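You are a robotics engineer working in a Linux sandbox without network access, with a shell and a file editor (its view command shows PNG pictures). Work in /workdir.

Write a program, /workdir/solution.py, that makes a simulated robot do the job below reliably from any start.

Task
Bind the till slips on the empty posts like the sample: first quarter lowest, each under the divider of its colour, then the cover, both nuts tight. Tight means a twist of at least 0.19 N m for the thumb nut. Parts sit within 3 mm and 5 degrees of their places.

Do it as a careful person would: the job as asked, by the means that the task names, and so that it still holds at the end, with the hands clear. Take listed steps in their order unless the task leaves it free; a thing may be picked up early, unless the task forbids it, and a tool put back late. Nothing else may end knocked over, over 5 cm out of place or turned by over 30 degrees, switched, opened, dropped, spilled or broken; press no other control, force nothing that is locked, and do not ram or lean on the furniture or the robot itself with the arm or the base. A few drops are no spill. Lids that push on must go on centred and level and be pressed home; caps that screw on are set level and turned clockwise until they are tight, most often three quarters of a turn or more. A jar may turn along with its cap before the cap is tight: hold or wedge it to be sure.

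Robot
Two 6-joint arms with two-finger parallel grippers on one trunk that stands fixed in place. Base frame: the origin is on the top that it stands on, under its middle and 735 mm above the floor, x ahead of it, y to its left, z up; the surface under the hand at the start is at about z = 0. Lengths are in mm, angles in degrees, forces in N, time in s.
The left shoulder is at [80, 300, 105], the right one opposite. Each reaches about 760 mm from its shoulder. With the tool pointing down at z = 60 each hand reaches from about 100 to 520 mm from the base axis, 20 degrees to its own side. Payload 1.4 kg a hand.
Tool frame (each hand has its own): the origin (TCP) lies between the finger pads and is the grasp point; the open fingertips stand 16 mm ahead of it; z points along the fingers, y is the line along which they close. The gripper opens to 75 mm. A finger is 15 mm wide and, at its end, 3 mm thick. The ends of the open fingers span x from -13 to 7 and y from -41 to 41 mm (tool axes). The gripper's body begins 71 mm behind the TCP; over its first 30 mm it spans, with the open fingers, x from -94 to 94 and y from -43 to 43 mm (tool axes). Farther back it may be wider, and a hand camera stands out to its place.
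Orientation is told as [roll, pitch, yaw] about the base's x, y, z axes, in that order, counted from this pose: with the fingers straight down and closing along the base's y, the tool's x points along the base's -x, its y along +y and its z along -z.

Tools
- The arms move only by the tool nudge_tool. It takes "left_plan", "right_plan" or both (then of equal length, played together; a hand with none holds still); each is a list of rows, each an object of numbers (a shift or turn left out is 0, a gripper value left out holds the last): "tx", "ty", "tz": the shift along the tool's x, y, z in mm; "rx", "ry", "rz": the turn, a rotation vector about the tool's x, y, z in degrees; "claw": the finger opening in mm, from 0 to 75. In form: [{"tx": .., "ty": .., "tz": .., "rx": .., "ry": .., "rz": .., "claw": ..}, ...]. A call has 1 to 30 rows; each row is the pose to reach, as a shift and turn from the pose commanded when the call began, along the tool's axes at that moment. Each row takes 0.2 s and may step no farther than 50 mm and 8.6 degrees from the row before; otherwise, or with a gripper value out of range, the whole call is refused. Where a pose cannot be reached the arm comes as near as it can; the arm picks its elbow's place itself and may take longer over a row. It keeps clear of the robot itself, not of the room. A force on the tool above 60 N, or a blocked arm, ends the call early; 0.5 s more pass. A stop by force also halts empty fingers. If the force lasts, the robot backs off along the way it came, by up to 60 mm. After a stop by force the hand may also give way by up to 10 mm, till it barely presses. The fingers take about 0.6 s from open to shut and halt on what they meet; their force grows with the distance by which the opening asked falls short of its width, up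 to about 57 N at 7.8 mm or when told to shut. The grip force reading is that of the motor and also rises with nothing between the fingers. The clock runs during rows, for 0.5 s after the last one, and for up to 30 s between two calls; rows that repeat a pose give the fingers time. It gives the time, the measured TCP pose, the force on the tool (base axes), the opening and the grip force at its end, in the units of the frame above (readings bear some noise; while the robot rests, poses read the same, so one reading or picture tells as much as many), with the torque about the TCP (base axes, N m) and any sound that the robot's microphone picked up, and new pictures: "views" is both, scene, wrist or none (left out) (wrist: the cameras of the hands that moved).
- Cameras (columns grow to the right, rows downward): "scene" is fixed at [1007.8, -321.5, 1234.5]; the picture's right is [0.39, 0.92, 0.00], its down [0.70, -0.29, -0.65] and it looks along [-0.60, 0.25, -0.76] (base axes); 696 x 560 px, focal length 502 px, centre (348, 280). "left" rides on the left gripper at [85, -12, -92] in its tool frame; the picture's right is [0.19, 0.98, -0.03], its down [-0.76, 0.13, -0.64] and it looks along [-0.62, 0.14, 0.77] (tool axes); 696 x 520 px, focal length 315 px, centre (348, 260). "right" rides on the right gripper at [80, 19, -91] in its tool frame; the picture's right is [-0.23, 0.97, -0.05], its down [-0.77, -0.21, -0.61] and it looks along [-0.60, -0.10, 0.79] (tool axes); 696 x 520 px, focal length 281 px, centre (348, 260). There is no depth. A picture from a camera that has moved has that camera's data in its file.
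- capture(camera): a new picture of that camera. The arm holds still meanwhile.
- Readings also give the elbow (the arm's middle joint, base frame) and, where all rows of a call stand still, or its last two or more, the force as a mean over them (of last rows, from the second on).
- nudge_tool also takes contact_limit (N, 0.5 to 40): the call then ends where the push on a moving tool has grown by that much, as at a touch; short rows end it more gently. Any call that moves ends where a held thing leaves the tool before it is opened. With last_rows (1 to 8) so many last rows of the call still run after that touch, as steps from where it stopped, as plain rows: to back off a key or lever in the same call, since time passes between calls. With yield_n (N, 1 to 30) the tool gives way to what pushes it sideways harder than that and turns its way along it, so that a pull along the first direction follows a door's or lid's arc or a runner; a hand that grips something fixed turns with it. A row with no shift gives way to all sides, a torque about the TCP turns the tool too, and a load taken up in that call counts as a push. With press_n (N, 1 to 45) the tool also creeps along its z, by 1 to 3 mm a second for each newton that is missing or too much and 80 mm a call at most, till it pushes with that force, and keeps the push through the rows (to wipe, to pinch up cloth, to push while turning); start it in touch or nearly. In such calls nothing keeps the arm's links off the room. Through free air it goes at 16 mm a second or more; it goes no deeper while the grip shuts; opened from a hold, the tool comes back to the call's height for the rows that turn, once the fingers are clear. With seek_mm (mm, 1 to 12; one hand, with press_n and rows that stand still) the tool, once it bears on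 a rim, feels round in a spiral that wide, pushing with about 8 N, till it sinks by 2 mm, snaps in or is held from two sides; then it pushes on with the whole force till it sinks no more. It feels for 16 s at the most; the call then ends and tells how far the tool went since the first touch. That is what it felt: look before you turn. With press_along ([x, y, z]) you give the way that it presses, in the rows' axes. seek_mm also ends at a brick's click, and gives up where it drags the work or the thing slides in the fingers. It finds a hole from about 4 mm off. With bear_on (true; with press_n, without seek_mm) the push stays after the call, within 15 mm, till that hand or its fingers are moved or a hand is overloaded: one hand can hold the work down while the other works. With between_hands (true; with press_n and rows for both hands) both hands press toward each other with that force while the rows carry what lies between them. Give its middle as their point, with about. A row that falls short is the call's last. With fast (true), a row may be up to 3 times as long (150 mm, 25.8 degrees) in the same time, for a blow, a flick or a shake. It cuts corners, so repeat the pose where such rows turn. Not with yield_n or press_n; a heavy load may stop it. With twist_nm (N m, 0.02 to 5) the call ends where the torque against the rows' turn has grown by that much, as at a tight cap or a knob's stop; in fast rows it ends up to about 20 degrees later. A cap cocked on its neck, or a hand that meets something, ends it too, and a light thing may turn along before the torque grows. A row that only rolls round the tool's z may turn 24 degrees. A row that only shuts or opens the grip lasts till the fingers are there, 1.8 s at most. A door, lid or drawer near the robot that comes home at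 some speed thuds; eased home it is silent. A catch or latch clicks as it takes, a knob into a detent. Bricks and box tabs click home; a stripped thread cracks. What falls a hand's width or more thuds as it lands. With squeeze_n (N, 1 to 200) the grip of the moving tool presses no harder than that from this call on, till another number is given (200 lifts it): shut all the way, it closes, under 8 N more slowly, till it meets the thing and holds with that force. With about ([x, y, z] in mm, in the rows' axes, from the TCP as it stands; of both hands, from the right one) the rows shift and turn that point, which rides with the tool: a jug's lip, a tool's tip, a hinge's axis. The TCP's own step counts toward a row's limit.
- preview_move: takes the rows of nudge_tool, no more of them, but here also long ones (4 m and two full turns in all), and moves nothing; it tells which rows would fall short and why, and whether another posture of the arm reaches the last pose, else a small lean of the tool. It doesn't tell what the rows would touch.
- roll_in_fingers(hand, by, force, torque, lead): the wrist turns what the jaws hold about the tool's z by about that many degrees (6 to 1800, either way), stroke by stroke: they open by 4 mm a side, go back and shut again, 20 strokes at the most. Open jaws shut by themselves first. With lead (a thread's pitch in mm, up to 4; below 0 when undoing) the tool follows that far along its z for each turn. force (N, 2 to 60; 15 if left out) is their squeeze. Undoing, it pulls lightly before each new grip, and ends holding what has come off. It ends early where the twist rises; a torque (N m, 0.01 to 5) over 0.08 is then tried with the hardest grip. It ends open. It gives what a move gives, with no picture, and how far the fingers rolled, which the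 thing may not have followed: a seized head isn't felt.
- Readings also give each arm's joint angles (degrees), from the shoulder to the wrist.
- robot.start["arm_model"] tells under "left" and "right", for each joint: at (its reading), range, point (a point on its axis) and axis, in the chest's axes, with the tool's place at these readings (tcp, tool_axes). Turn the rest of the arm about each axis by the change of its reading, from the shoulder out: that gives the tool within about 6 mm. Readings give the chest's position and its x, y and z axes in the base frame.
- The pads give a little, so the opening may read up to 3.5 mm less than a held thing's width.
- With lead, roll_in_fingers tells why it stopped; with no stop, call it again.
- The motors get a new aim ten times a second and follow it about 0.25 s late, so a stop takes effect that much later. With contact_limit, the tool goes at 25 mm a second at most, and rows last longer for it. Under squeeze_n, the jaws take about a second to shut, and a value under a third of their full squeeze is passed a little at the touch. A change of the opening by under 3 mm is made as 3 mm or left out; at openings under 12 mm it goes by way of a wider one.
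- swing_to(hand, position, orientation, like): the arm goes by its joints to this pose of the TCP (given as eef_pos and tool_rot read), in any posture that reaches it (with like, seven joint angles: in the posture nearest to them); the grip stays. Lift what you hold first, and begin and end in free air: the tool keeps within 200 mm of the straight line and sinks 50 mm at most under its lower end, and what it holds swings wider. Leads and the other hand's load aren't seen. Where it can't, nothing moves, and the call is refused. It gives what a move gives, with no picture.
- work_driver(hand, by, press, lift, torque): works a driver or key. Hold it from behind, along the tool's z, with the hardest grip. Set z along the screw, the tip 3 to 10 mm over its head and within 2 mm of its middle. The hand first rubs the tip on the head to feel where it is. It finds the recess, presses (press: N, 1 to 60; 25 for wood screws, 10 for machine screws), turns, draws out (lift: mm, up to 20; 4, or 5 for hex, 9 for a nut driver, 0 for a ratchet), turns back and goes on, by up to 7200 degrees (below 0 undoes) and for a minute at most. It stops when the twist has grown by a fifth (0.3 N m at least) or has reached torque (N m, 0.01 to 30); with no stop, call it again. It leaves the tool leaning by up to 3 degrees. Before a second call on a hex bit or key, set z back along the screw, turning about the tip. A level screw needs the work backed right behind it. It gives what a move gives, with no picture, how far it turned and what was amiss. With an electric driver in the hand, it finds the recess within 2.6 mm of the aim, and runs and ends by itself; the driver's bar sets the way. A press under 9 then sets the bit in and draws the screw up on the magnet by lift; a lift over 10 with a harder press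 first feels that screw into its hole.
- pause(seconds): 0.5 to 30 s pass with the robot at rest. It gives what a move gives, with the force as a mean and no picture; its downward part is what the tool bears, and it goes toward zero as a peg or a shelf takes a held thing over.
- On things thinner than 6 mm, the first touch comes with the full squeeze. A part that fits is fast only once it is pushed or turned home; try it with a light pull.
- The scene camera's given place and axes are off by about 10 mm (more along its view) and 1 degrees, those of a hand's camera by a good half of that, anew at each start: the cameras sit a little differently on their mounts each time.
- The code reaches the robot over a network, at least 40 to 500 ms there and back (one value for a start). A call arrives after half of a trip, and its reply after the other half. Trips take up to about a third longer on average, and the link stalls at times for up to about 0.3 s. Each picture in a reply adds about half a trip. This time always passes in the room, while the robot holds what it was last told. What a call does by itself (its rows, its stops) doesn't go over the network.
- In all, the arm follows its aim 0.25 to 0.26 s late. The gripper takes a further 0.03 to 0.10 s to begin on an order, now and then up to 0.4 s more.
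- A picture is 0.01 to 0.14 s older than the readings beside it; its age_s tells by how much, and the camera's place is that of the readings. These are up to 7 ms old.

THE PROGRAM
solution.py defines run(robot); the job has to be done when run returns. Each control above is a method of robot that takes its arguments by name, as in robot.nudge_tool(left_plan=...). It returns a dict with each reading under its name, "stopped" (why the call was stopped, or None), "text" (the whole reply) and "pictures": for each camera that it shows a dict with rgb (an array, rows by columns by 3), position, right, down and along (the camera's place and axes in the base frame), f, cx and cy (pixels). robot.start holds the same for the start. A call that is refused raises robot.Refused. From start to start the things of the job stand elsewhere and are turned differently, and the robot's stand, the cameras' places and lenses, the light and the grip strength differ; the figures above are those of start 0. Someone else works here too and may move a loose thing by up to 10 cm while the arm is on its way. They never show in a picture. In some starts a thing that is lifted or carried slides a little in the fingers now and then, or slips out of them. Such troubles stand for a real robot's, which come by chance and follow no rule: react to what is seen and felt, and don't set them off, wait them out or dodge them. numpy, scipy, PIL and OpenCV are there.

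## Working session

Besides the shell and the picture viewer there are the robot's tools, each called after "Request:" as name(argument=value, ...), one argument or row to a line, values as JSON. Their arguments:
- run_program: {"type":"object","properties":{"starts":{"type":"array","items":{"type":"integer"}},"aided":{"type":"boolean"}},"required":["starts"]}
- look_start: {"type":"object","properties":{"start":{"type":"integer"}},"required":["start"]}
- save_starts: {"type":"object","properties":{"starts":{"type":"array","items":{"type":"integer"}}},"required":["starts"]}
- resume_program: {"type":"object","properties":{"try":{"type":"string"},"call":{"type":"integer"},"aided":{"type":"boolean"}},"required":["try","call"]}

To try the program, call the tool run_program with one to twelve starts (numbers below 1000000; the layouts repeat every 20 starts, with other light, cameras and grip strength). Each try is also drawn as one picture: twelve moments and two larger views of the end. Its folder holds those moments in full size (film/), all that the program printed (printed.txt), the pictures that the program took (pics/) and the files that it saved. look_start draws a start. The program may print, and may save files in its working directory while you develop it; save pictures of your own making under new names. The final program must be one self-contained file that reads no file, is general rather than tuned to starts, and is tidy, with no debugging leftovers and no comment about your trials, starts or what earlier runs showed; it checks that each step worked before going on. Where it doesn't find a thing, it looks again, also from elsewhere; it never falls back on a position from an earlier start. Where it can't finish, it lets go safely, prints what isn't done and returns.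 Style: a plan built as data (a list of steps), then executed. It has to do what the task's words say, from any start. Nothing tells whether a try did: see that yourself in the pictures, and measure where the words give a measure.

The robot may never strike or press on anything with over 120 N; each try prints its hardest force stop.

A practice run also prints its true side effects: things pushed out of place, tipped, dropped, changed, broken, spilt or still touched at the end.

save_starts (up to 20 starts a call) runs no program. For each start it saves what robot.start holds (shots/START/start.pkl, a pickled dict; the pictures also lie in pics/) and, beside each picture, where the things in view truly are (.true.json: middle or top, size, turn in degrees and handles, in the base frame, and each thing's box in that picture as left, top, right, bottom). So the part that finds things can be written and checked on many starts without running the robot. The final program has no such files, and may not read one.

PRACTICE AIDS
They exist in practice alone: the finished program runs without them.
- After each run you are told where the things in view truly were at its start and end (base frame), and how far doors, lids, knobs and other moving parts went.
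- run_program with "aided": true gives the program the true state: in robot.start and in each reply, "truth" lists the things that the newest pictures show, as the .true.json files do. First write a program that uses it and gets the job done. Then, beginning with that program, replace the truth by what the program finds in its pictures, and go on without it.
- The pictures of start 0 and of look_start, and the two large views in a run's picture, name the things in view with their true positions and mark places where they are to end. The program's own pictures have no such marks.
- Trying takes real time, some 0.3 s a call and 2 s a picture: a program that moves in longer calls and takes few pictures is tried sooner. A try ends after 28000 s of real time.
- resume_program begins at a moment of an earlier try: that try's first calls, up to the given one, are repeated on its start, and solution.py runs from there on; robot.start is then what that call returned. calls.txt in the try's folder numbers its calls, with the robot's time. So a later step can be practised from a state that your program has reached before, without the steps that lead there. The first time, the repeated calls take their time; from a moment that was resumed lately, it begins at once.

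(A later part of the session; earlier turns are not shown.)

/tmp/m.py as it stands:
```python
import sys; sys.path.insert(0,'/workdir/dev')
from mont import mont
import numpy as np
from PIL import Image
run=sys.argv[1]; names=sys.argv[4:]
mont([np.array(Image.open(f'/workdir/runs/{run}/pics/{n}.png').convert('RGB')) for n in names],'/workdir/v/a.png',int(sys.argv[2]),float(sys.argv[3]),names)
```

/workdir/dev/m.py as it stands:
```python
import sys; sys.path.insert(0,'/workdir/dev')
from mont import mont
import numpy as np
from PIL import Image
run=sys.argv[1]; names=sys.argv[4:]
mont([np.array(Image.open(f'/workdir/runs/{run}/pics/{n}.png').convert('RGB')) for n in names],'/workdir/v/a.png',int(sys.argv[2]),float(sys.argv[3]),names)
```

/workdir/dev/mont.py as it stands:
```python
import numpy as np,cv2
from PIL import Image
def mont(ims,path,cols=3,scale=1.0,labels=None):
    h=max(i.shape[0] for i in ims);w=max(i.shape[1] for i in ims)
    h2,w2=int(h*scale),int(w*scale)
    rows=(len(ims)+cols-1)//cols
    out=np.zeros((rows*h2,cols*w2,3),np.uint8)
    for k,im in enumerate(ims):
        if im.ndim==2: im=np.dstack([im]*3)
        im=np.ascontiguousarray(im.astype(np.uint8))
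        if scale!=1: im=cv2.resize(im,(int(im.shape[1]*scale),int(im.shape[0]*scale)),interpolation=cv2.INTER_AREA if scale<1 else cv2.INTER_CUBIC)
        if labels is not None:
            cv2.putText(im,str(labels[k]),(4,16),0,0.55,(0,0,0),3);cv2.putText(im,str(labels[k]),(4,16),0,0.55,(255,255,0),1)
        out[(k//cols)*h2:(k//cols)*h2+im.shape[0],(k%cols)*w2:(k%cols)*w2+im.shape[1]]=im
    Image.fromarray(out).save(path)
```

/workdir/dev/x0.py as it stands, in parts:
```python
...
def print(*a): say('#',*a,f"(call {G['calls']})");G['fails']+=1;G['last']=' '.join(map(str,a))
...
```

Request:
run_program(
  starts=[512340,523461,534582,545603,556724,567845,578966,589087,590108,601229,612350,623471],
)

```text
start 512340: the program ran to its end; ended at 1226 s after 612 calls; force stops 0; side effects: none; picture: runs/043_start512340/film.png
truly, at the start (base frame, mm): file back middle [389.0, 240.0, 37.0], turned 66.0 degrees; yellow slip bundle middle [533.0, 350.0, 8.0], turned -16.0 degrees; yellow divider middle [211.0, -45.0, 11.0], turned 21.0 degrees; green slip bundle middle [502.0, 574.0, 8.0], turned 136.0 degrees; green divider middle [441.0, -28.0, 18.0], turned 64.0 degrees; blue slip bundle middle [489.0, 463.0, 8.0], turned 162.0 degrees; blue divider middle [239.0, 67.0, 13.0], turned -9.0 degrees; pink slip bundle middle [470.0, 111.0, 8.0], turned -83.0 degrees; pink divider middle [278.0, -128.0, 13.0], turned -156.0 degrees; file cover middle [451.0, -53.0, 15.0], turned -172.0 degrees; thumb nut middle [572.0, 263.0, 6.0], turned 41.0 degrees; thumb nut middle [543.0, 234.0, 10.0], turned 136.0 degrees; black desk pad middle [389.0, 202.0, 2.0], turned 86.0 degrees; finished slip file middle [357.0, 464.0, 39.0], turned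 83.0 degrees; sample sign middle [286.0, 474.0, 59.0], turned 86.0 degrees; wooden rest middle [448.0, -95.0, 8.0], turned 86.0 degrees
truly, at the end (base frame, mm): file back middle [384.0, 243.0, 37.0], turned 66.0 degrees; yellow slip bundle middle [383.0, 243.0, 14.0], turned 66.0 degrees; yellow divider middle [387.0, 249.0, 19.0], turned 66.0 degrees; green slip bundle middle [385.0, 243.0, 25.0], turned 66.0 degrees; green divider middle [387.0, 249.0, 31.0], turned 66.0 degrees; blue slip bundle middle [384.0, 243.0, 37.0], turned 66.0 degrees; blue divider middle [387.0, 248.0, 42.0], turned 66.0 degrees; pink slip bundle middle [384.0, 242.0, 48.0], turned 66.0 degrees; pink divider middle [386.0, 248.0, 54.0], turned 66.0 degrees; file cover middle [384.0, 242.0, 57.0], turned 66.0 degrees; thumb nut middle [384.0, 286.0, 65.0], turned 60.0 degrees; thumb nut middle [352.0, 214.0, 65.0], turned 62.0 degrees; sample sign middle [286.0, 474.0, 59.0], turned 86.0 degrees; finished slip file middle [358.0, 464.0, 39.0], turned 83.0 degrees; black desk pad middle [389.0, 203.0, 2.0], turned 86.0 degrees
done: the slips are bound and both nuts are tight

start 523461: the program ran to its end; ended at 1368 s after 623 calls; force stops 0; side effects: none; picture: runs/043_start523461/film.png
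truly, at the start (base frame, mm): file back middle [342.0, 279.0, 27.0], turned 115.0 degrees; yellow slip bundle middle [521.0, 387.0, -1.0], turned -55.0 degrees; yellow divider middle [352.0, 6.0, 4.0], turned 15.0 degrees; green slip bundle middle [472.0, 649.0, -1.0], turned 4.0 degrees; green divider middle [520.0, -50.0, 6.0], turned 26.0 degrees; blue slip bundle middle [460.0, 537.0, -1.0], turned 29.0 degrees; blue divider middle [268.0, 86.0, 3.0], turned -28.0 degrees; pink slip bundle middle [465.0, 143.0, -1.0], turned 156.0 degrees; pink divider middle [278.0, -72.0, 3.0], turned 135.0 degrees; file cover middle [524.0, 27.0, 5.0], turned 167.0 degrees; thumb nut middle [502.0, 263.0, 1.0], turned -111.0 degrees; thumb nut middle [558.0, 248.0, 1.0], turned 17.0 degrees; black desk pad middle [405.0, 263.0, -7.0], turned 96.0 degrees; finished slip file middle [326.0, 513.0, 29.0], turned 93.0 degrees; sample sign middle [251.0, 510.0, 42.0], turned 96.0 degrees; wooden rest middle [346.0, 8.0, -1.0], turned 96.0 degrees
truly, at the end (base frame, mm): file back middle [338.0, 286.0, 27.0], turned 108.0 degrees; yellow slip bundle middle [339.0, 286.0, 4.0], turned 108.0 degrees; yellow divider middle [337.0, 292.0, 10.0], turned 108.0 degrees; green slip bundle middle [339.0, 286.0, 16.0], turned 108.0 degrees; green divider middle [337.0, 292.0, 21.0], turned 109.0 degrees; blue slip bundle middle [338.0, 286.0, 27.0], turned 109.0 degrees; blue divider middle [337.0, 292.0, 33.0], turned 109.0 degrees; pink slip bundle middle [339.0, 286.0, 39.0], turned 109.0 degrees; pink divider middle [337.0, 292.0, 44.0], turned 108.0 degrees; file cover middle [339.0, 286.0, 47.0], turned 108.0 degrees; thumb nut middle [310.0, 317.0, 55.0], turned 160.0 degrees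; thumb nut middle [334.0, 244.0, 55.0], turned 48.0 degrees; sample sign middle [251.0, 511.0, 42.0], turned 96.0 degrees; finished slip file middle [326.0, 514.0, 29.0], turned 93.0 degrees; black desk pad middle [406.0, 263.0, -7.0], turned 96.0 degrees
done: the slips are bound and both nuts are tight

start 534582: the program ran to its end; ended at 1245 s after 599 calls; force stops 0; side effects: none; picture: runs/043_start534582/film.png
truly, at the start (base frame, mm): file back middle [367.0, 216.0, 33.0], turned 177.0 degrees; yellow slip bundle middle [439.0, 496.0, 3.0], turned -156.0 degrees; yellow divider middle [290.0, -39.0, 9.0], turned -164.0 degrees; green slip bundle middle [444.0, 618.0, 3.0], turned -107.0 degrees; green divider middle [529.0, 50.0, 11.0], turned -78.0 degrees; blue slip bundle middle [487.0, 73.0, 3.0], turned 174.0 degrees; blue divider middle [295.0, 85.0, 6.0], turned -111.0 degrees; pink slip bundle middle [453.0, 402.0, 3.0], turned 11.0 degrees; pink divider middle [327.0, -134.0, 9.0], turned 13.0 degrees; file cover middle [488.0, -35.0, 10.0], turned -177.0 degrees; thumb nut middle [384.0, 295.0, 5.0], turned -138.0 degrees; thumb nut middle [557.0, 252.0, 2.0], turned 29.0 degrees; black desk pad middle [379.0, 217.0, -3.0], turned 95.0 degrees; finished slip file middle [300.0, 474.0, 35.0], turned 92.0 degrees; sample sign middle [224.0, 472.0, 49.0], turned 95.0 degrees; wooden rest middle [493.0, -72.0, 3.0], turned 95.0 degrees
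truly, at the end (base frame, mm): file back middle [367.0, 214.0, 33.0], turned 177.0 degrees; yellow slip bundle middle [367.0, 215.0, 9.0], turned 177.0 degrees; yellow divider middle [361.0, 215.0, 15.0], turned 177.0 degrees; green slip bundle middle [367.0, 215.0, 21.0], turned 177.0 degrees; green divider middle [361.0, 215.0, 27.0], turned 177.0 degrees; blue slip bundle middle [368.0, 215.0, 33.0], turned 177.0 degrees; blue divider middle [361.0, 215.0, 39.0], turned 177.0 degrees; pink slip bundle middle [368.0, 215.0, 46.0], turned 177.0 degrees; pink divider middle [361.0, 215.0, 52.0], turned 177.0 degrees; file cover middle [368.0, 214.0, 55.0], turned 177.0 degrees; thumb nut middle [407.0, 194.0, 63.0], turned 110.0 degrees; thumb nut middle [325.0, 198.0, 63.0], turned 108.0 degrees; sample sign middle [223.0, 473.0, 49.0], turned 95.0 degrees; finished slip file middle [300.0, 475.0, 35.0], turned 92.0 degrees; black desk pad middle [379.0, 217.0, -3.0], turned 95.0 degrees
done: the slips are bound and both nuts are tight

start 545603: the program ran to its end; ended at 1321 s after 629 calls; force stops 0; side effects: none; picture: runs/043_start545603/film.png
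truly, at the start (base frame, mm): file back middle [335.0, 195.0, 27.0], turned 90.0 degrees; yellow slip bundle middle [455.0, 343.0, 0.0], turned 131.0 degrees; yellow divider middle [292.0, -35.0, 8.0], turned 99.0 degrees; green slip bundle middle [369.0, 625.0, -1.0], turned 30.0 degrees; green divider middle [512.0, -151.0, -2.0], turned -60.0 degrees; blue slip bundle middle [471.0, 101.0, 0.0], turned -176.0 degrees; blue divider middle [234.0, 81.0, 3.0], turned 47.0 degrees; pink slip bundle middle [537.0, 522.0, 0.0], turned -70.0 degrees; pink divider middle [333.0, -118.0, 7.0], turned -162.0 degrees; file cover middle [492.0, -12.0, 6.0], turned -159.0 degrees; thumb nut middle [392.0, 246.0, 2.0], turned 61.0 degrees; thumb nut middle [425.0, 170.0, 2.0], turned -82.0 degrees; black desk pad middle [392.0, 218.0, -6.0], turned 94.0 degrees; finished slip file middle [320.0, 468.0, 29.0], turned 91.0 degrees; sample sign middle [248.0, 468.0, 51.0], turned 94.0 degrees; wooden rest middle [496.0, -63.0, 0.0], turned 94.0 degrees
truly, at the end (base frame, mm): file back middle [337.0, 195.0, 27.0], turned 87.0 degrees; yellow slip bundle middle [338.0, 195.0, 5.0], turned 87.0 degrees; green slip bundle middle [337.0, 195.0, 16.0], turned 87.0 degrees; blue slip bundle middle [338.0, 195.0, 27.0], turned 87.0 degrees; pink slip bundle middle [337.0, 194.0, 38.0], turned 87.0 degrees; pink divider middle [338.0, 200.0, 44.0], turned 87.0 degrees; file cover middle [338.0, 194.0, 47.0], turned 87.0 degrees; thumb nut middle [322.0, 233.0, 54.0], turned -117.0 degrees; thumb nut middle [318.0, 158.0, 54.0], turned 97.0 degrees; sample sign middle [249.0, 468.0, 51.0], turned 94.0 degrees; finished slip file middle [321.0, 468.0, 29.0], turned 91.0 degrees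; black desk pad middle [392.0, 218.0, -6.0], turned 94.0 degrees
done: the slips are bound and both nuts are tight

start 556724: the program ran to its end; ended at 1418 s after 647 calls; force stops 0; side effects: none; picture: runs/043_start556724/film.png
truly, at the start (base frame, mm): file back middle [370.0, 239.0, 32.0], turned 158.0 degrees; yellow slip bundle middle [540.0, 71.0, 1.0], turned -163.0 degrees; yellow divider middle [242.0, -47.0, 7.0], turned 30.0 degrees; green slip bundle middle [515.0, 590.0, 1.0], turned -87.0 degrees; green divider middle [566.0, -1.0, 10.0], turned 90.0 degrees; blue slip bundle middle [492.0, 361.0, 1.0], turned 172.0 degrees; blue divider middle [246.0, 73.0, 7.0], turned -23.0 degrees; pink slip bundle middle [486.0, 462.0, 1.0], turned 8.0 degrees; pink divider middle [309.0, -116.0, 8.0], turned -173.0 degrees; file cover middle [479.0, -32.0, 8.0], turned -166.0 degrees; thumb nut middle [544.0, 176.0, 3.0], turned -172.0 degrees; thumb nut middle [483.0, 143.0, 3.0], turned -36.0 degrees; black desk pad middle [400.0, 214.0, -5.0], turned 88.0 degrees; finished slip file middle [355.0, 467.0, 34.0], turned 85.0 degrees; sample sign middle [284.0, 474.0, 46.0], turned 88.0 degrees; wooden rest middle [473.0, -72.0, 1.0], turned 88.0 degrees
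truly, at the end (base frame, mm): file back middle [373.0, 237.0, 32.0], turned 161.0 degrees; yellow slip bundle middle [374.0, 237.0, 7.0], turned 161.0 degrees; yellow divider middle [367.0, 240.0, 13.0], turned 161.0 degrees; green slip bundle middle [374.0, 237.0, 20.0], turned 161.0 degrees; green divider middle [368.0, 239.0, 26.0], turned 161.0 degrees; blue slip bundle middle [374.0, 237.0, 32.0], turned 161.0 degrees; blue divider middle [368.0, 239.0, 39.0], turned 161.0 degrees; pink slip bundle middle [375.0, 237.0, 45.0], turned 161.0 degrees; pink divider middle [368.0, 239.0, 51.0], turned 161.0 degrees; file cover middle [374.0, 237.0, 54.0], turned 161.0 degrees; thumb nut middle [327.0, 232.0, 63.0], turned 46.0 degrees; thumb nut middle [407.0, 205.0, 63.0], turned 108.0 degrees; sample sign middle [283.0, 474.0, 46.0], turned 88.0 degrees; finished slip file middle [355.0, 467.0, 34.0], turned 85.0 degrees; black desk pad middle [399.0, 215.0, -5.0], turned 88.0 degrees
done: the slips are bound and both nuts are tight

start 567845: the program ran to its end; ended at 1454 s after 618 calls; force stops 0; side effects: none; picture: runs/043_start567845/film.png
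truly, at the start (base frame, mm): file back middle [428.0, 254.0, 38.0], turned -100.0 degrees; yellow slip bundle middle [544.0, 290.0, 8.0], turned 98.0 degrees; yellow divider middle [258.0, 136.0, 5.0], turned 6.0 degrees; green slip bundle middle [490.0, 632.0, 7.0], turned -87.0 degrees; green divider middle [473.0, -93.0, 16.0], turned -37.0 degrees; blue slip bundle middle [507.0, 443.0, 8.0], turned -175.0 degrees; blue divider middle [294.0, 251.0, 5.0], turned -143.0 degrees; pink slip bundle middle [478.0, 50.0, 8.0], turned -180.0 degrees; pink divider middle [220.0, -59.0, 10.0], turned -173.0 degrees; file cover middle [514.0, -89.0, 13.0], turned 0.0 degrees; thumb nut middle [395.0, 121.0, 10.0], turned -87.0 degrees; thumb nut middle [496.0, 160.0, 10.0], turned -26.0 degrees; black desk pad middle [408.0, 207.0, 2.0], turned 86.0 degrees; finished slip file middle [373.0, 475.0, 40.0], turned 83.0 degrees; sample sign middle [301.0, 485.0, 55.0], turned 86.0 degrees; wooden rest middle [473.0, -110.0, 8.0], turned 85.0 degrees
truly, at the end (base frame, mm): file back middle [423.0, 254.0, 38.0], turned -100.0 degrees; yellow slip bundle middle [424.0, 254.0, 14.0], turned -100.0 degrees; yellow divider middle [422.0, 248.0, 20.0], turned -100.0 degrees; green slip bundle middle [423.0, 255.0, 26.0], turned -100.0 degrees; green divider middle [422.0, 247.0, 32.0], turned -100.0 degrees; blue slip bundle middle [423.0, 254.0, 38.0], turned -100.0 degrees; blue divider middle [421.0, 247.0, 44.0], turned -100.0 degrees; pink slip bundle middle [423.0, 254.0, 50.0], turned -100.0 degrees; pink divider middle [422.0, 248.0, 57.0], turned -100.0 degrees; file cover middle [423.0, 255.0, 60.0], turned -100.0 degrees; thumb nut middle [434.0, 210.0,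 68.0], turned 145.0 degrees; thumb nut middle [449.0, 291.0, 68.0], turned 166.0 degrees; sample sign middle [301.0, 485.0, 55.0], turned 86.0 degrees; finished slip file middle [373.0, 475.0, 40.0], turned 83.0 degrees; black desk pad middle [408.0, 207.0, 2.0], turned 86.0 degrees
done: the slips are bound and both nuts are tight

start 578966: the program ran to its end; ended at 1376 s after 607 calls; force stops 0; side effects: none; picture: runs/043_start578966/film.png
truly, at the start (base frame, mm): file back middle [327.0, 216.0, 30.0], turned -16.0 degrees; yellow slip bundle middle [434.0, 28.0, -1.0], turned 178.0 degrees; yellow divider middle [229.0, -130.0, 6.0], turned -161.0 degrees; green slip bundle middle [458.0, 590.0, -2.0], turned -119.0 degrees; green divider middle [388.0, 81.0, 4.0], turned 104.0 degrees; blue slip bundle middle [427.0, 418.0, -1.0], turned -177.0 degrees; blue divider middle [254.0, 81.0, 2.0], turned -38.0 degrees; pink slip bundle middle [430.0, 328.0, -1.0], turned 10.0 degrees; pink divider middle [236.0, -32.0, 6.0], turned -8.0 degrees; file cover middle [436.0, -52.0, 5.0], turned 179.0 degrees; thumb nut middle [485.0, 131.0, 2.0], turned -24.0 degrees; thumb nut middle [500.0, 210.0, 2.0], turned 62.0 degrees; black desk pad middle [346.0, 184.0, -7.0], turned 91.0 degrees; finished slip file middle [286.0, 433.0, 32.0], turned 88.0 degrees; wooden rest middle [437.0, -97.0, -1.0], turned 91.0 degrees; sample sign middle [210.0, 437.0, 44.0], turned 91.0 degrees
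truly, at the end (base frame, mm): file back middle [327.0, 221.0, 30.0], turned -15.0 degrees; yellow slip bundle middle [327.0, 221.0, 6.0], turned -15.0 degrees; yellow divider middle [334.0, 219.0, 12.0], turned -15.0 degrees; green slip bundle middle [327.0, 221.0, 18.0], turned -15.0 degrees; green divider middle [333.0, 219.0, 24.0], turned -15.0 degrees; blue slip bundle middle [326.0, 221.0, 31.0], turned -15.0 degrees; blue divider middle [334.0, 220.0, 37.0], turned -14.0 degrees; pink slip bundle middle [327.0, 221.0, 43.0], turned -14.0 degrees; pink divider middle [333.0, 220.0, 50.0], turned -14.0 degrees; file cover middle [327.0, 221.0, 53.0], turned -14.0 degrees; thumb nut middle [291.0, 251.0, 61.0], turned 19.0 degrees; thumb nut middle [373.0, 229.0, 61.0], turned 117.0 degrees; sample sign middle [211.0, 438.0, 44.0], turned 91.0 degrees; finished slip file middle [286.0, 434.0, 32.0], turned 88.0 degrees; black desk pad middle [346.0, 185.0, -7.0], turned 91.0 degrees; wooden rest middle [265.0, -58.0, -1.0], turned 91.0 degrees
done: the slips are bound and both nuts are tight

start 589087: the program ran to its end; ended at 1365 s after 680 calls; force stops 0; side effects: none; picture: runs/043_start589087/film.png
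truly, at the start (base frame, mm): file back middle [355.0, 189.0, 33.0], turned -132.0 degrees; yellow slip bundle middle [456.0, 483.0, 5.0], turned 178.0 degrees; yellow divider middle [242.0, -100.0, 9.0], turned -13.0 degrees; green slip bundle middle [500.0, 413.0, 5.0], turned 180.0 degrees; green divider middle [489.0, -22.0, 14.0], turned -97.0 degrees; blue slip bundle middle [448.0, 27.0, 5.0], turned 145.0 degrees; blue divider middle [183.0, 50.0, 7.0], turned 164.0 degrees; pink slip bundle middle [486.0, 207.0, 5.0], turned 99.0 degrees; pink divider middle [253.0, -165.0, 10.0], turned -6.0 degrees; file cover middle [472.0, -109.0, 11.0], turned -83.0 degrees; thumb nut middle [565.0, 197.0, 3.0], turned -74.0 degrees; thumb nut middle [572.0, 334.0, 3.0], turned -159.0 degrees; finished slip file middle [329.0, 427.0, 35.0], turned 84.0 degrees; black desk pad middle [368.0, 168.0, -2.0], turned 87.0 degrees; sample sign middle [256.0, 436.0, 53.0], turned 87.0 degrees; wooden rest middle [429.0, -117.0, 5.0], turned 5.0 degrees
truly, at the end (base frame, mm): file back middle [357.0, 195.0, 33.0], turned -134.0 degrees; yellow slip bundle middle [357.0, 196.0, 10.0], turned -134.0 degrees; yellow divider middle [353.0, 191.0, 16.0], turned -134.0 degrees; green slip bundle middle [357.0, 196.0, 21.0], turned -134.0 degrees; green divider middle [353.0, 190.0, 27.0], turned -134.0 degrees; blue slip bundle middle [357.0, 194.0, 33.0], turned -134.0 degrees; blue divider middle [353.0, 190.0, 39.0], turned -134.0 degrees; pink slip bundle middle [358.0, 195.0, 44.0], turned -134.0 degrees; pink divider middle [353.0, 191.0, 50.0], turned -134.0 degrees; file cover middle [357.0, 196.0, 53.0], turned -134.0 degrees; thumb nut middle [397.0, 211.0,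 61.0], turned 108.0 degrees; thumb nut middle [343.0, 155.0, 61.0], turned -71.0 degrees; sample sign middle [256.0, 437.0, 53.0], turned 87.0 degrees; finished slip file middle [329.0, 428.0, 35.0], turned 84.0 degrees; black desk pad middle [368.0, 169.0, -2.0], turned 87.0 degrees; wooden rest middle [271.0, -68.0, 5.0], turned 91.0 degrees
bind the green bundle: the green bundle is not between the fingers
done: the slips are bound and both nuts are tight

start 590108: the program ran to its end; ended at 2368 s after 1242 calls; force stops 0; side effects: none; picture: runs/043_start590108/film.png
truly, at the start (base frame, mm): file back middle [401.0, 175.0, 26.0], turned -179.0 degrees; yellow slip bundle middle [521.0, 400.0, -2.0], turned -8.0 degrees; yellow divider middle [291.0, -37.0, 2.0], turned -36.0 degrees; green slip bundle middle [576.0, 564.0, -2.0], turned 82.0 degrees; green divider middle [485.0, -103.0, 7.0], turned -43.0 degrees; blue slip bundle middle [498.0, 48.0, -2.0], turned -5.0 degrees; blue divider middle [306.0, 55.0, 3.0], turned 134.0 degrees; pink slip bundle middle [574.0, 250.0, -2.0], turned 97.0 degrees; pink divider middle [234.0, -129.0, 2.0], turned -80.0 degrees; file cover middle [483.0, -70.0, 4.0], turned 20.0 degrees; thumb nut middle [580.0, -45.0, -4.0], turned 73.0 degrees; thumb nut middle [415.0, 334.0, 0.0], turned -40.0 degrees; black desk pad middle [420.0, 183.0, -8.0], turned 85.0 degrees; finished slip file middle [390.0, 447.0, 28.0], turned 82.0 degrees; sample sign middle [319.0, 458.0, 44.0], turned 85.0 degrees; wooden rest middle [480.0, -107.0, -2.0], turned -88.0 degrees
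truly, at the end (base frame, mm): file back middle [413.0, 178.0, 26.0], turned -171.0 degrees; yellow slip bundle middle [412.0, 178.0, 4.0], turned -171.0 degrees; yellow divider middle [406.0, 178.0, 9.0], turned -171.0 degrees; green slip bundle middle [412.0, 179.0, 15.0], turned -171.0 degrees; green divider middle [406.0, 177.0, 20.0], turned -171.0 degrees; blue slip bundle middle [413.0, 177.0, 26.0], turned -171.0 degrees; blue divider middle [406.0, 178.0, 31.0], turned -171.0 degrees; pink slip bundle middle [413.0, 179.0, 37.0], turned -171.0 degrees; pink divider middle [407.0, 178.0, 43.0], turned -171.0 degrees; file cover middle [413.0, 179.0, 46.0], turned -171.0 degrees; thumb nut middle [378.0, 155.0, 53.0], turned 33.0 degrees; thumb nut middle [453.0, 167.0, 53.0], turned 158.0 degrees; sample sign middle [319.0, 459.0, 44.0], turned 85.0 degrees; finished slip file middle [390.0, 448.0, 28.0], turned 82.0 degrees; black desk pad middle [420.0, 184.0, -8.0], turned 85.0 degrees
bind the green divider: the fingers do not get down beside the green divider
bind the green divider: the fingers do not get down beside the green divider
tighten the first nut: the first nut does not get tight
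tighten the first nut: the first nut does not get tight
done: the slips are bound and both nuts are tight

start 601229: the program ran to its end; ended at 1331 s after 617 calls; force stops 0; side effects: none; picture: runs/043_start601229/film.png
truly, at the start (base frame, mm): file back middle [336.0, 230.0, 37.0], turned 146.0 degrees; yellow slip bundle middle [473.0, 466.0, 7.0], turned 5.0 degrees; yellow divider middle [291.0, 57.0, 13.0], turned 174.0 degrees; green slip bundle middle [474.0, 358.0, 7.0], turned -4.0 degrees; green divider middle [445.0, -57.0, 16.0], turned -41.0 degrees; blue slip bundle middle [463.0, 39.0, 7.0], turned 0.0 degrees; blue divider middle [291.0, -42.0, 13.0], turned -178.0 degrees; pink slip bundle middle [477.0, 566.0, 7.0], turned -178.0 degrees; pink divider middle [239.0, -108.0, 14.0], turned -16.0 degrees; file cover middle [462.0, -41.0, 13.0], turned 1.0 degrees; thumb nut middle [524.0, 147.0, 9.0], turned -67.0 degrees; thumb nut middle [537.0, 281.0, 9.0], turned -142.0 degrees; black desk pad middle [385.0, 201.0, 0.0], turned 88.0 degrees; finished slip file middle [341.0, 456.0, 39.0], turned 85.0 degrees; sample sign middle [268.0, 464.0, 57.0], turned 88.0 degrees; wooden rest middle [458.0, -88.0, 7.0], turned 88.0 degrees
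truly, at the end (base frame, mm): file back middle [339.0, 228.0, 37.0], turned 142.0 degrees; yellow slip bundle middle [339.0, 228.0, 13.0], turned 142.0 degrees; yellow divider middle [334.0, 232.0, 19.0], turned 142.0 degrees; green slip bundle middle [339.0, 228.0, 25.0], turned 142.0 degrees; green divider middle [334.0, 232.0, 31.0], turned 142.0 degrees; blue slip bundle middle [338.0, 227.0, 37.0], turned 142.0 degrees; blue divider middle [334.0, 232.0, 44.0], turned 142.0 degrees; pink slip bundle middle [339.0, 227.0, 50.0], turned 142.0 degrees; pink divider middle [333.0, 232.0, 56.0], turned 142.0 degrees; file cover middle [339.0, 227.0, 59.0], turned 142.0 degrees; thumb nut middle [360.0, 187.0, 68.0], turned 177.0 degrees; thumb nut middle [294.0, 239.0, 67.0], turned 5.0 degrees; sample sign middle [268.0, 464.0, 57.0], turned 88.0 degrees; finished slip file middle [341.0, 456.0, 39.0], turned 85.0 degrees; black desk pad middle [385.0, 201.0, 0.0], turned 88.0 degrees
done: the slips are bound and both nuts are tight

start 612350: the program ran to its end; ended at 1506 s after 705 calls; force stops 0; side effects: none; picture: runs/043_start612350/film.png
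truly, at the start (base frame, mm): file back middle [362.0, 147.0, 35.0], turned -13.0 degrees; yellow slip bundle middle [490.0, 257.0, 4.0], turned 10.0 degrees; yellow divider middle [288.0, 8.0, 1.0], turned 29.0 degrees; green slip bundle middle [498.0, -53.0, 4.0], turned 9.0 degrees; green divider middle [412.0, -285.0, 7.0], turned -119.0 degrees; blue slip bundle middle [489.0, 470.0, 4.0], turned 154.0 degrees; blue divider middle [360.0, -126.0, 11.0], turned 157.0 degrees; pink slip bundle middle [491.0, 350.0, 4.0], turned 7.0 degrees; pink divider middle [286.0, -211.0, 11.0], turned -145.0 degrees; file cover middle [522.0, -146.0, 10.0], turned 7.0 degrees; thumb nut middle [614.0, 18.0, 2.0], turned 140.0 degrees; thumb nut middle [574.0, 137.0, 6.0], turned 146.0 degrees; finished slip file middle [353.0, 350.0, 37.0], turned 91.0 degrees; sample sign middle [278.0, 350.0, 50.0], turned 94.0 degrees; wooden rest middle [357.0, -161.0, 4.0], turned 94.0 degrees; wooden rest middle [529.0, -192.0, 4.0], turned 94.0 degrees
truly, at the end (base frame, mm): file back middle [364.0, 149.0, 35.0], turned -14.0 degrees; yellow slip bundle middle [363.0, 149.0, 10.0], turned -14.0 degrees; yellow divider middle [370.0, 147.0, 16.0], turned -14.0 degrees; green slip bundle middle [365.0, 149.0, 23.0], turned -14.0 degrees; green divider middle [372.0, 148.0, 29.0], turned -14.0 degrees; blue slip bundle middle [365.0, 149.0, 35.0], turned -14.0 degrees; blue divider middle [371.0, 146.0, 42.0], turned -14.0 degrees; pink slip bundle middle [363.0, 149.0, 48.0], turned -14.0 degrees; pink divider middle [370.0, 147.0, 54.0], turned -14.0 degrees; file cover middle [364.0, 149.0, 58.0], turned -14.0 degrees; thumb nut middle [410.0, 157.0, 66.0], turned 173.0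 degrees; thumb nut middle [327.0, 178.0, 66.0], turned 119.0 degrees; sample sign middle [279.0, 350.0, 50.0], turned 94.0 degrees; finished slip file middle [353.0, 350.0, 37.0], turned 91.0 degrees; wooden rest middle [357.0, -161.0, 4.0], turned 94.0 degrees
set the second nut on its post: the second nut is not seen in the hand
done: the slips are bound and both nuts are tight

start 623471: the program ran to its end; ended at 1831 s after 929 calls; force stops 0; side effects: none; picture: runs/043_start623471/film.png
truly, at the start (base frame, mm): file back middle [405.0, -69.0, 32.0], turned -43.0 degrees; yellow slip bundle middle [499.0, 114.0, 5.0], turned 177.0 degrees; yellow divider middle [257.0, -304.0, 10.0], turned -178.0 degrees; green slip bundle middle [530.0, 317.0, 5.0], turned -161.0 degrees; green divider middle [527.0, -243.0, 11.0], turned 68.0 degrees; blue slip bundle middle [480.0, -232.0, 5.0], turned -5.0 degrees; blue divider middle [259.0, -199.0, 11.0], turned -58.0 degrees; pink slip bundle middle [514.0, 198.0, 5.0], turned 2.0 degrees; pink divider middle [299.0, -389.0, 11.0], turned -170.0 degrees; file cover middle [469.0, -317.0, 10.0], turned -8.0 degrees; thumb nut middle [468.0, 22.0, 7.0], turned -24.0 degrees; thumb nut middle [404.0, 23.0, 7.0], turned 111.0 degrees; finished slip file middle [397.0, 215.0, 34.0], turned 80.0 degrees; sample sign middle [323.0, 229.0, 49.0], turned 83.0 degrees; wooden rest middle [303.0, -305.0, 5.0], turned 87.0 degrees; wooden rest middle [463.0, -364.0, 5.0], turned 83.0 degrees
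truly, at the end (base frame, mm): file back middle [404.0, -70.0, 32.0], turned -38.0 degrees; yellow slip bundle middle [405.0, -70.0, 10.0], turned -38.0 degrees; yellow divider middle [409.0, -74.0, 16.0], turned -38.0 degrees; green slip bundle middle [404.0, -71.0, 22.0], turned -38.0 degrees; green divider middle [409.0, -74.0, 27.0], turned -38.0 degrees; blue slip bundle middle [404.0, -71.0, 33.0], turned -38.0 degrees; blue divider middle [409.0, -74.0, 39.0], turned -38.0 degrees; pink slip bundle middle [404.0, -71.0, 44.0], turned -38.0 degrees; pink divider middle [409.0, -74.0, 50.0], turned -38.0 degrees; file cover middle [404.0, -71.0, 53.0], turned -38.0 degrees; thumb nut middle [444.0, -80.0, 60.0], turned -171.0 degrees; thumb nut middle [385.0, -34.0, 60.0], turned -71.0 degrees; wooden rest middle [303.0, -304.0, 5.0], turned 87.0 degrees; sample sign middle [323.0, 229.0, 49.0], turned 83.0 degrees; finished slip file middle [397.0, 215.0, 34.0], turned 80.0 degrees; wooden rest middle [463.0, -364.0, 5.0], turned 83.0 degrees
run the second nut down: the second nut has not come down to the cover
tighten the second nut: the second nut does not get tight
done: the slips are bound and both nuts are tight
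```

```bash
cd /workdir; ls runs/043_start590108 runs/043_start590108/film; sed -n '700,704p' runs/043_start590108/calls.txt | cut -c1-400; ls runs/043_start590108/pics | grep png | tail -60 | tr '\n' ' '; echo; ls runs/043_start623471/pics | grep png | tail -40 | tr '\n' ' '
```

```text
runs/043_start590108:
calls.txt
film
film.png
pics
printed.txt
solution.py

runs/043_start590108/film:
00_0s.png
01_49s.png
02_135s.png
03_224s.png
04_373s.png
05_585s.png
06_807s.png
07_1050s.png
08_1293s.png
09_1592s.png
10_1956s.png
11_2368s.png
700 1414.1 s nudge_tool
701 1415.3 s nudge_tool
702 1416.6 s nudge_tool
703 1417.8 s nudge_tool
704 1419.1 s nudge_tool
348_left.png 351_left.png 353_left.png 355_left.png 357_left.png 360_right.png 362_right.png 367_left.png 374_left.png 384_left.png 391_left.png 393_left.png 395_left.png 406_left.png 409_left.png 418_left.png 428_left.png 435_left.png 437_left.png 439_left.png 449_left.png 453_right.png 460_right.png 470_left.png 478_left.png 487_left.png 495_left.png 497_left.png 499_left.png 509_left.png 512_left.png 519_left.png 528_left.png 537_left.png 546_left.png 553_left.png 556_left.png 558_left.png 566_left.png 568_left.png 601_left.png 623_left.png 644_left.png 664_left.png 685_left.png 705_left.png 726_left.png 746_left.png 766_left.png 787_left.png 807_left.png 828_left.png 848_left.png 868_left.png 889_left.png 909_left.png 929_left.png 950_left.png 970_left.png 990_left.png 
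455_right.png 477_right.png 494_right.png 498_right.png 506_right.png 508_right.png 510_right.png 513_left.png 515_left.png 519_right.png 521_right.png 523_right.png 525_right.png 527_right.png 529_right.png 537_right.png 539_right.png 559_right.png 560_right.png 580_right.png 602_right.png 623_right.png 643_right.png 664_right.png 684_right.png 705_right.png 725_right.png 746_right.png 766_right.png 786_right.png 807_right.png 827_right.png 848_right.png 868_right.png 888_right.png 909_right.png 929_right.png 949_right.png 970_right.png 990_right.png 
```

```bash
cd /workdir; md5sum solution.py; ls runs/043_start590108/pics | grep png | sort -n | tail -18 | tr '\n' ' '; echo; ls runs/043_start623471/pics | grep png | sort -n | tail -5 | tr '\n' ' '; python3 dev/m.py 043_start590108 4 .46 568_left 601_left 623_left 644_left 664_left 685_left 746_left 807_left 868_left 909_left 950_left 990_left
```

```text
35dad09aecb14b8b60fa6fc86b70e439  solution.py
1031_left.png 1051_left.png 1072_left.png 1093_left.png 1109_left.png 1113_right.png 1122_right.png 1132_left.png 1139_left.png 1141_left.png 1143_left.png 1154_left.png 1156_left.png 1231_left.png 1251_left.png 1272_left.png 1292_left.png 1307_left.png 
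909_right.png 929_right.png 949_right.png 970_right.png 990_right.png 
```

View /workdir/v/a.png

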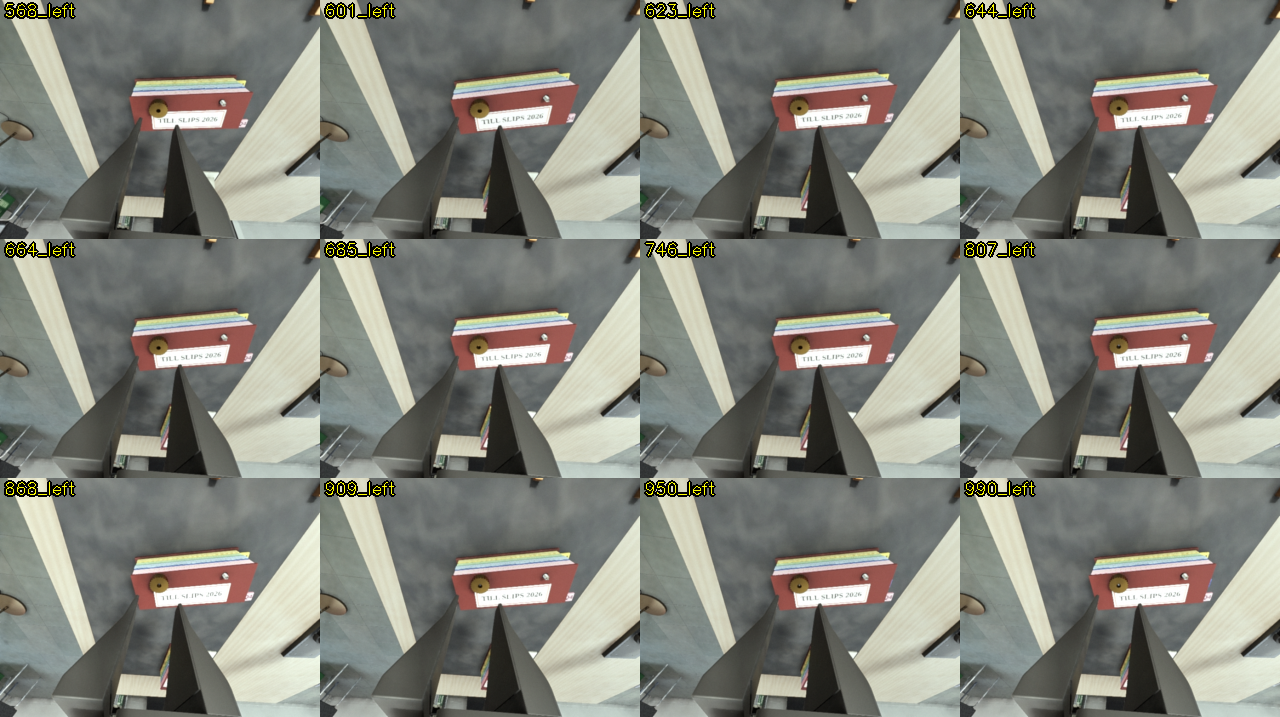

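```bash
cd /workdir; python3 - <<'P'
import numpy as np
for r,a,b in (('590108',520,640),('623471',470,600)):
    L=[l.split() for l in open(f'runs/043_start{r}/calls.txt') if l[0].isdigit()]
    t={int(l[0]):float(l[1]) for l in L}
    print(r,' '.join((f'\n[{k}] ' if k%20==0 else '')+f'{t[k]-t[k-1]:.1f}' for k in range(a,b)))
P
head -3 runs/043_start590108/calls.txt; cat runs/043_start590108/pics/601_left.json | tr -d ' \n' | cut -c1-400; echo; grep -h -E 'stroke|wring' runs/042_start411003/log.txt | cut -c1-60 | awk '{printf "%s:%s(%s) ",substr($1,1,1),$2,$4}'; python3 dev/m.py 043_start623471 4 .46 527_right 529_right 537_right 539_right 559_right 560_right 580_right 602_right 664_right 766_right 888_right 990_right
```

```text
590108 
[520] 1.5 1.0 1.7 7.1 1.4 1.0 5.8 1.1 1.7 9.0 1.3 0.9 5.9 1.0 1.7 7.9 1.2 1.1 6.0 1.0 
[540] 1.7 8.4 0.8 1.1 2.6 0.9 2.7 5.3 1.0 1.2 2.6 0.9 2.7 1.4 1.1 2.4 1.3 1.3 1.2 1.3 
[560] 1.3 1.2 1.3 1.3 1.2 1.3 1.3 1.9 1.2 2.6 1.1 1.2 2.7 1.4 1.5 2.5 1.3 1.2 1.4 1.3 
[580] 1.2 1.3 1.3 1.2 1.3 1.2 1.3 1.8 1.2 2.6 1.1 1.1 2.7 1.5 1.0 2.5 1.3 1.2 1.3 1.3 
[600] 1.3 1.3 1.2 1.3 1.3 1.2 1.3 1.9 1.0 2.7 1.1 1.1 2.7 1.4 1.3 2.4 1.3 1.2 1.3 1.2 
[620] 1.3 1.3 1.3 1.3 1.2 1.3 1.2 1.9 1.1 2.7 1.1 1.2 2.6 1.5 1.0 2.5 1.2 1.3 1.3 1.3
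623471 2.5 1.2 1.8 1.2 4.4 1.1 2.2 1.1 1.6 1.4 
[480] 2.7 2.9 1.0 1.1 1.6 1.1 6.7 1.2 1.1 2.7 1.6 1.1 1.7 8.0 1.4 1.2 5.9 1.1 1.8 6.6 
[500] 1.0 1.1 2.7 1.0 2.7 4.5 1.2 1.5 1.1 2.7 1.5 1.2 1.7 9.6 1.3 1.1 5.9 1.3 1.7 7.7 
[520] 0.9 1.1 2.8 0.9 2.8 4.4 1.1 1.3 2.8 0.9 2.8 1.5 1.2 2.7 1.3 1.4 1.3 1.3 1.4 1.3 
[540] 1.3 1.4 1.3 1.4 1.3 1.9 1.2 2.7 1.1 1.4 2.7 1.6 1.2 2.7 1.3 1.4 1.3 1.4 1.3 1.3 
[560] 1.5 1.3 1.3 1.4 1.3 2.0 1.2 2.9 1.2 1.3 2.7 1.6 1.1 2.8 1.3 1.3 1.4 1.3 1.3 1.4 
[580] 1.3 1.4 1.3 1.3 1.4 1.9 1.1 2.8 1.1 1.3 2.8 1.5 1.1 2.8 1.3 1.3 1.4 1.4 1.3 1.4
1 2.6 s nudge_tool
2 3.5 s nudge_tool
3 6.2 s nudge_tool
{"position":[446.2,82.1,193.7],"right":[-0.9982,-0.0314,0.0499],"down":[0.0049,0.7988,0.6015],"along":[-0.0588,0.6007,-0.7973],"f":281.5,"cx":348.0,"cy":260.0,"age_s":0.033}

s:0.06(-0.0) s:0.09(-0.0) s:0.02(0.2) s:0.08(-0.3) s:0.12(-0.0) s:0.01(0.1) s:0.1(-0.2) s:0.06(-0.3) s:0.02(-0.4) s:0.07(-0.3) s:0.01(0.0) w:0.11(-0.9) w:0.17(-1.0) w:0.12(-0.8) w:0.12(-1.1) w:0.15(-1.3) w:0.22(-1.6) w:0.21(-1.8) w:0.26(-1.9) w:0.29(-2.2) w:0.32(-2.6) w:0.26(-2.1) w:0.22(-1.3) w:0.16(-0.9) w:0.11(-0.6) w:0.21(-1.3) w:0.3(-2.2) w:0.22(-2.1) w:0.3(-2.7) w:0.33(-2.6) w:0.28(-2.0) w:0.38(-2.6) w:0.32(-2.4) s:0.12(-0.6) s:0.09(-0.2) s:0.04(-0.4) s:0.07(-0.2) s:0.08(-0.4) s:0.03(-0.9) s:0.08(-0.4) s:0.04(-0.3) s:0.07(-0.4) s:0.06(-0.6) s:0.12(-0.4) s:-0.05(0.0) w:0.14(-1.3) w:0.18(-1.3) w:0.21(-1.5) w:0.26(-1.9) w:0.26(-1.7) w:0.28(-2.0) w:0.28(-2.0) w:0.21(-1.4) w:0.12(-0.8) w:0.31(-2.2) w:0.42(-3.1) w:0.33(-2.8) 
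```

View /workdir/v/a.png

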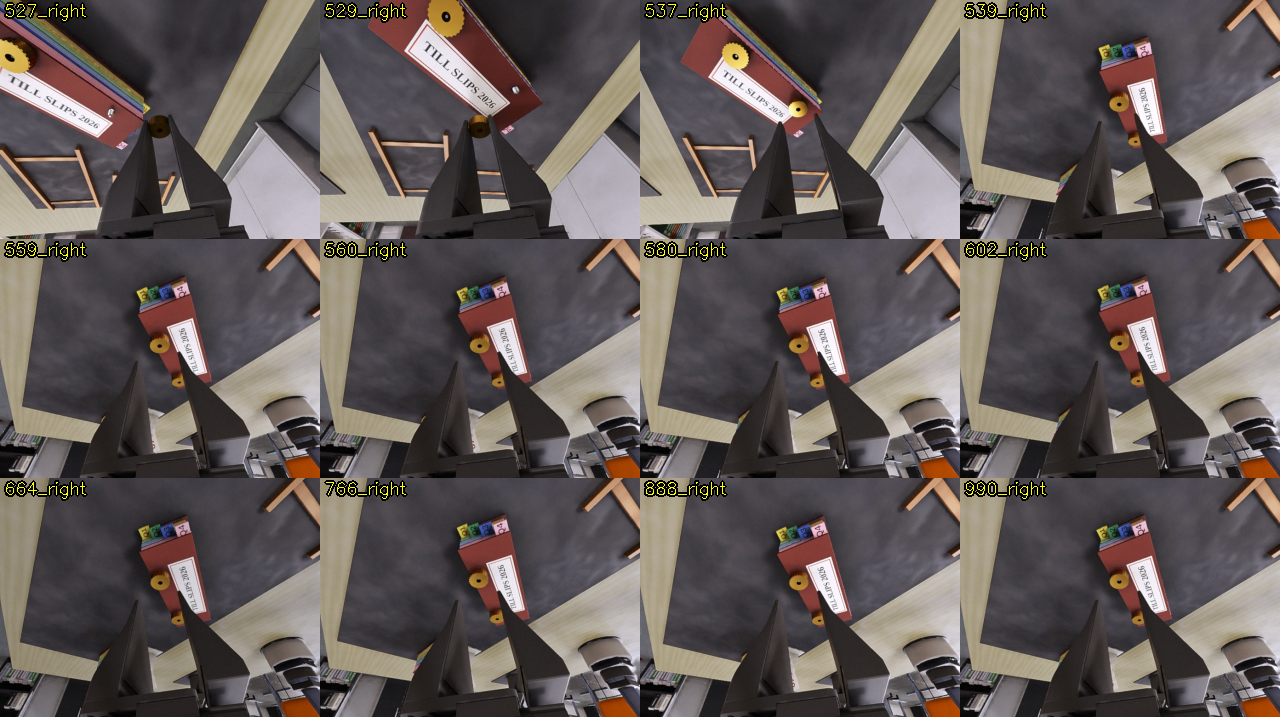

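```bash
cd /workdir; python3 - <<'P'
for r,a,b in (('590108',1020,1052),('623471',900,930)):
    L=[l.split() for l in open(f'runs/043_start{r}/calls.txt') if l[0].isdigit()]
    t={int(l[0]):float(l[1]) for l in L}
    print(r,' '.join(f'{k}:{t[k]-t[k-1]:.1f}' for k in range(a,b) if k in t))
P
cat > dev/x_probe.py <<'E'
def run(robot):
    hand=min(('left','right'),key=lambda h:robot.start[h+'_grip_width'])
    for k in range(5):
        r=robot.nudge_tool(**{hand+'_plan':[{'rz':5.0*(k>0)}]*3},views='both');T=r.get('truth') or []
        print(hand,'open',r[hand+'_grip_width'],'yaw',r[hand+'_tool_rot'][2],'twist',r[hand+'_ft_torque'][2],'nuts',[(x['yaw'],x['centre'][2]) for x in T if x['name']=='thumb nut'],'back',[x['yaw'] for x in T if x['name']=='file back'])
E
cp dev/x_probe.py solution.py
```

```text
590108 1020:1.3 1021:1.3 1022:1.3 1023:1.3 1024:1.3 1025:1.3 1026:1.2 1027:1.3 1028:1.8 1029:1.1 1030:2.7 1031:1.1 1032:1.1 1033:2.7 1034:1.4 1035:1.1 1036:2.5 1037:1.2 1038:1.3 1039:1.2 1040:1.3 1041:1.2 1042:1.3 1043:1.3 1044:1.8 1045:1.1 1046:1.9 1047:1.2 1048:9.2 1049:4.9 1050:1.0 1051:1.1
623471 900:1.3 901:1.4 902:1.3 903:1.3 904:1.4 905:1.9 906:1.6 907:2.7 908:1.1 909:1.3 910:2.8 911:1.5 912:1.2 913:2.7 914:1.4 915:1.3 916:1.3 917:1.4 918:1.3 919:1.3 920:1.4 921:1.3 922:1.3 923:1.4 924:1.3 925:2.0 926:1.1 927:2.5 928:1.2 929:5.7
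```

Request:
resume_program(
  try="043_start590108",
  call=1043,
  aided=true,
)

```text
start 590108: the program ran to its end; ended at 1927 s after 5 calls; force stops 0; side effects: slips nut2 is still touched; picture: runs/044_start590108/film.png
truly, at the start (base frame, mm): file back middle [401.0, 175.0, 26.0], turned -179.0 degrees; yellow slip bundle middle [521.0, 400.0, -2.0], turned -8.0 degrees; yellow divider middle [291.0, -37.0, 2.0], turned -36.0 degrees; green slip bundle middle [576.0, 564.0, -2.0], turned 82.0 degrees; green divider middle [485.0, -103.0, 7.0], turned -43.0 degrees; blue slip bundle middle [498.0, 48.0, -2.0], turned -5.0 degrees; blue divider middle [306.0, 55.0, 3.0], turned 134.0 degrees; pink slip bundle middle [574.0, 250.0, -2.0], turned 97.0 degrees; pink divider middle [234.0, -129.0, 2.0], turned -80.0 degrees; file cover middle [483.0, -70.0, 4.0], turned 20.0 degrees; thumb nut middle [580.0, -45.0, -4.0], turned 73.0 degrees; thumb nut middle [415.0, 334.0, 0.0], turned -40.0 degrees; black desk pad middle [420.0, 183.0, -8.0], turned 85.0 degrees; finished slip file middle [390.0, 447.0, 28.0], turned 82.0 degrees; sample sign middle [319.0, 458.0, 44.0], turned 85.0 degrees; wooden rest middle [480.0, -107.0, -2.0], turned -88.0 degrees
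truly, at the end (base frame, mm): file back middle [417.0, 191.0, 26.0], turned 172.0 degrees; yellow slip bundle middle [416.0, 192.0, 4.0], turned 172.0 degrees; yellow divider middle [410.0, 193.0, 9.0], turned 172.0 degrees; green slip bundle middle [417.0, 192.0, 15.0], turned 172.0 degrees; green divider middle [411.0, 192.0, 20.0], turned 172.0 degrees; blue slip bundle middle [417.0, 191.0, 26.0], turned 172.0 degrees; blue divider middle [411.0, 193.0, 32.0], turned 172.0 degrees; pink slip bundle middle [417.0, 192.0, 37.0], turned 172.0 degrees; pink divider middle [412.0, 193.0, 43.0], turned 172.0 degrees; file cover middle [418.0, 192.0, 46.0], turned 173.0 degrees; thumb nut middle [580.0, -45.0, -4.0], turned 73.0 degrees; thumb nut middle [453.0, 169.0, 53.0], turned 141.0 degrees; black desk pad middle [420.0, 184.0, -8.0], turned 85.0 degrees; wooden rest middle [317.0, -58.0, -1.0], turned 85.0 degrees; wooden rest middle [480.0, -106.0, -2.0], turned -88.0 degrees; finished slip file middle [390.0, 448.0, 28.0], turned 82.0 degrees
left open 20.0 yaw 47.6 twist 0.46 nuts [(73.0, -4.0), (156.0, 53.0)] back [-172.0]
left open 20.0 yaw 43.5 twist 0.69 nuts [(73.0, -4.0), (152.0, 53.0)] back [-176.0]
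left open 20.0 yaw 40.4 twist 0.86 nuts [(73.0, -4.0), (149.0, 53.0)] back [-179.0]
left open 20.0 yaw 35.6 twist 0.84 nuts [(73.0, -4.0), (145.0, 53.0)] back [176.0]
left open 20.0 yaw 31.6 twist 1.04 nuts [(73.0, -4.0), (141.0, 53.0)] back [173.0]
```

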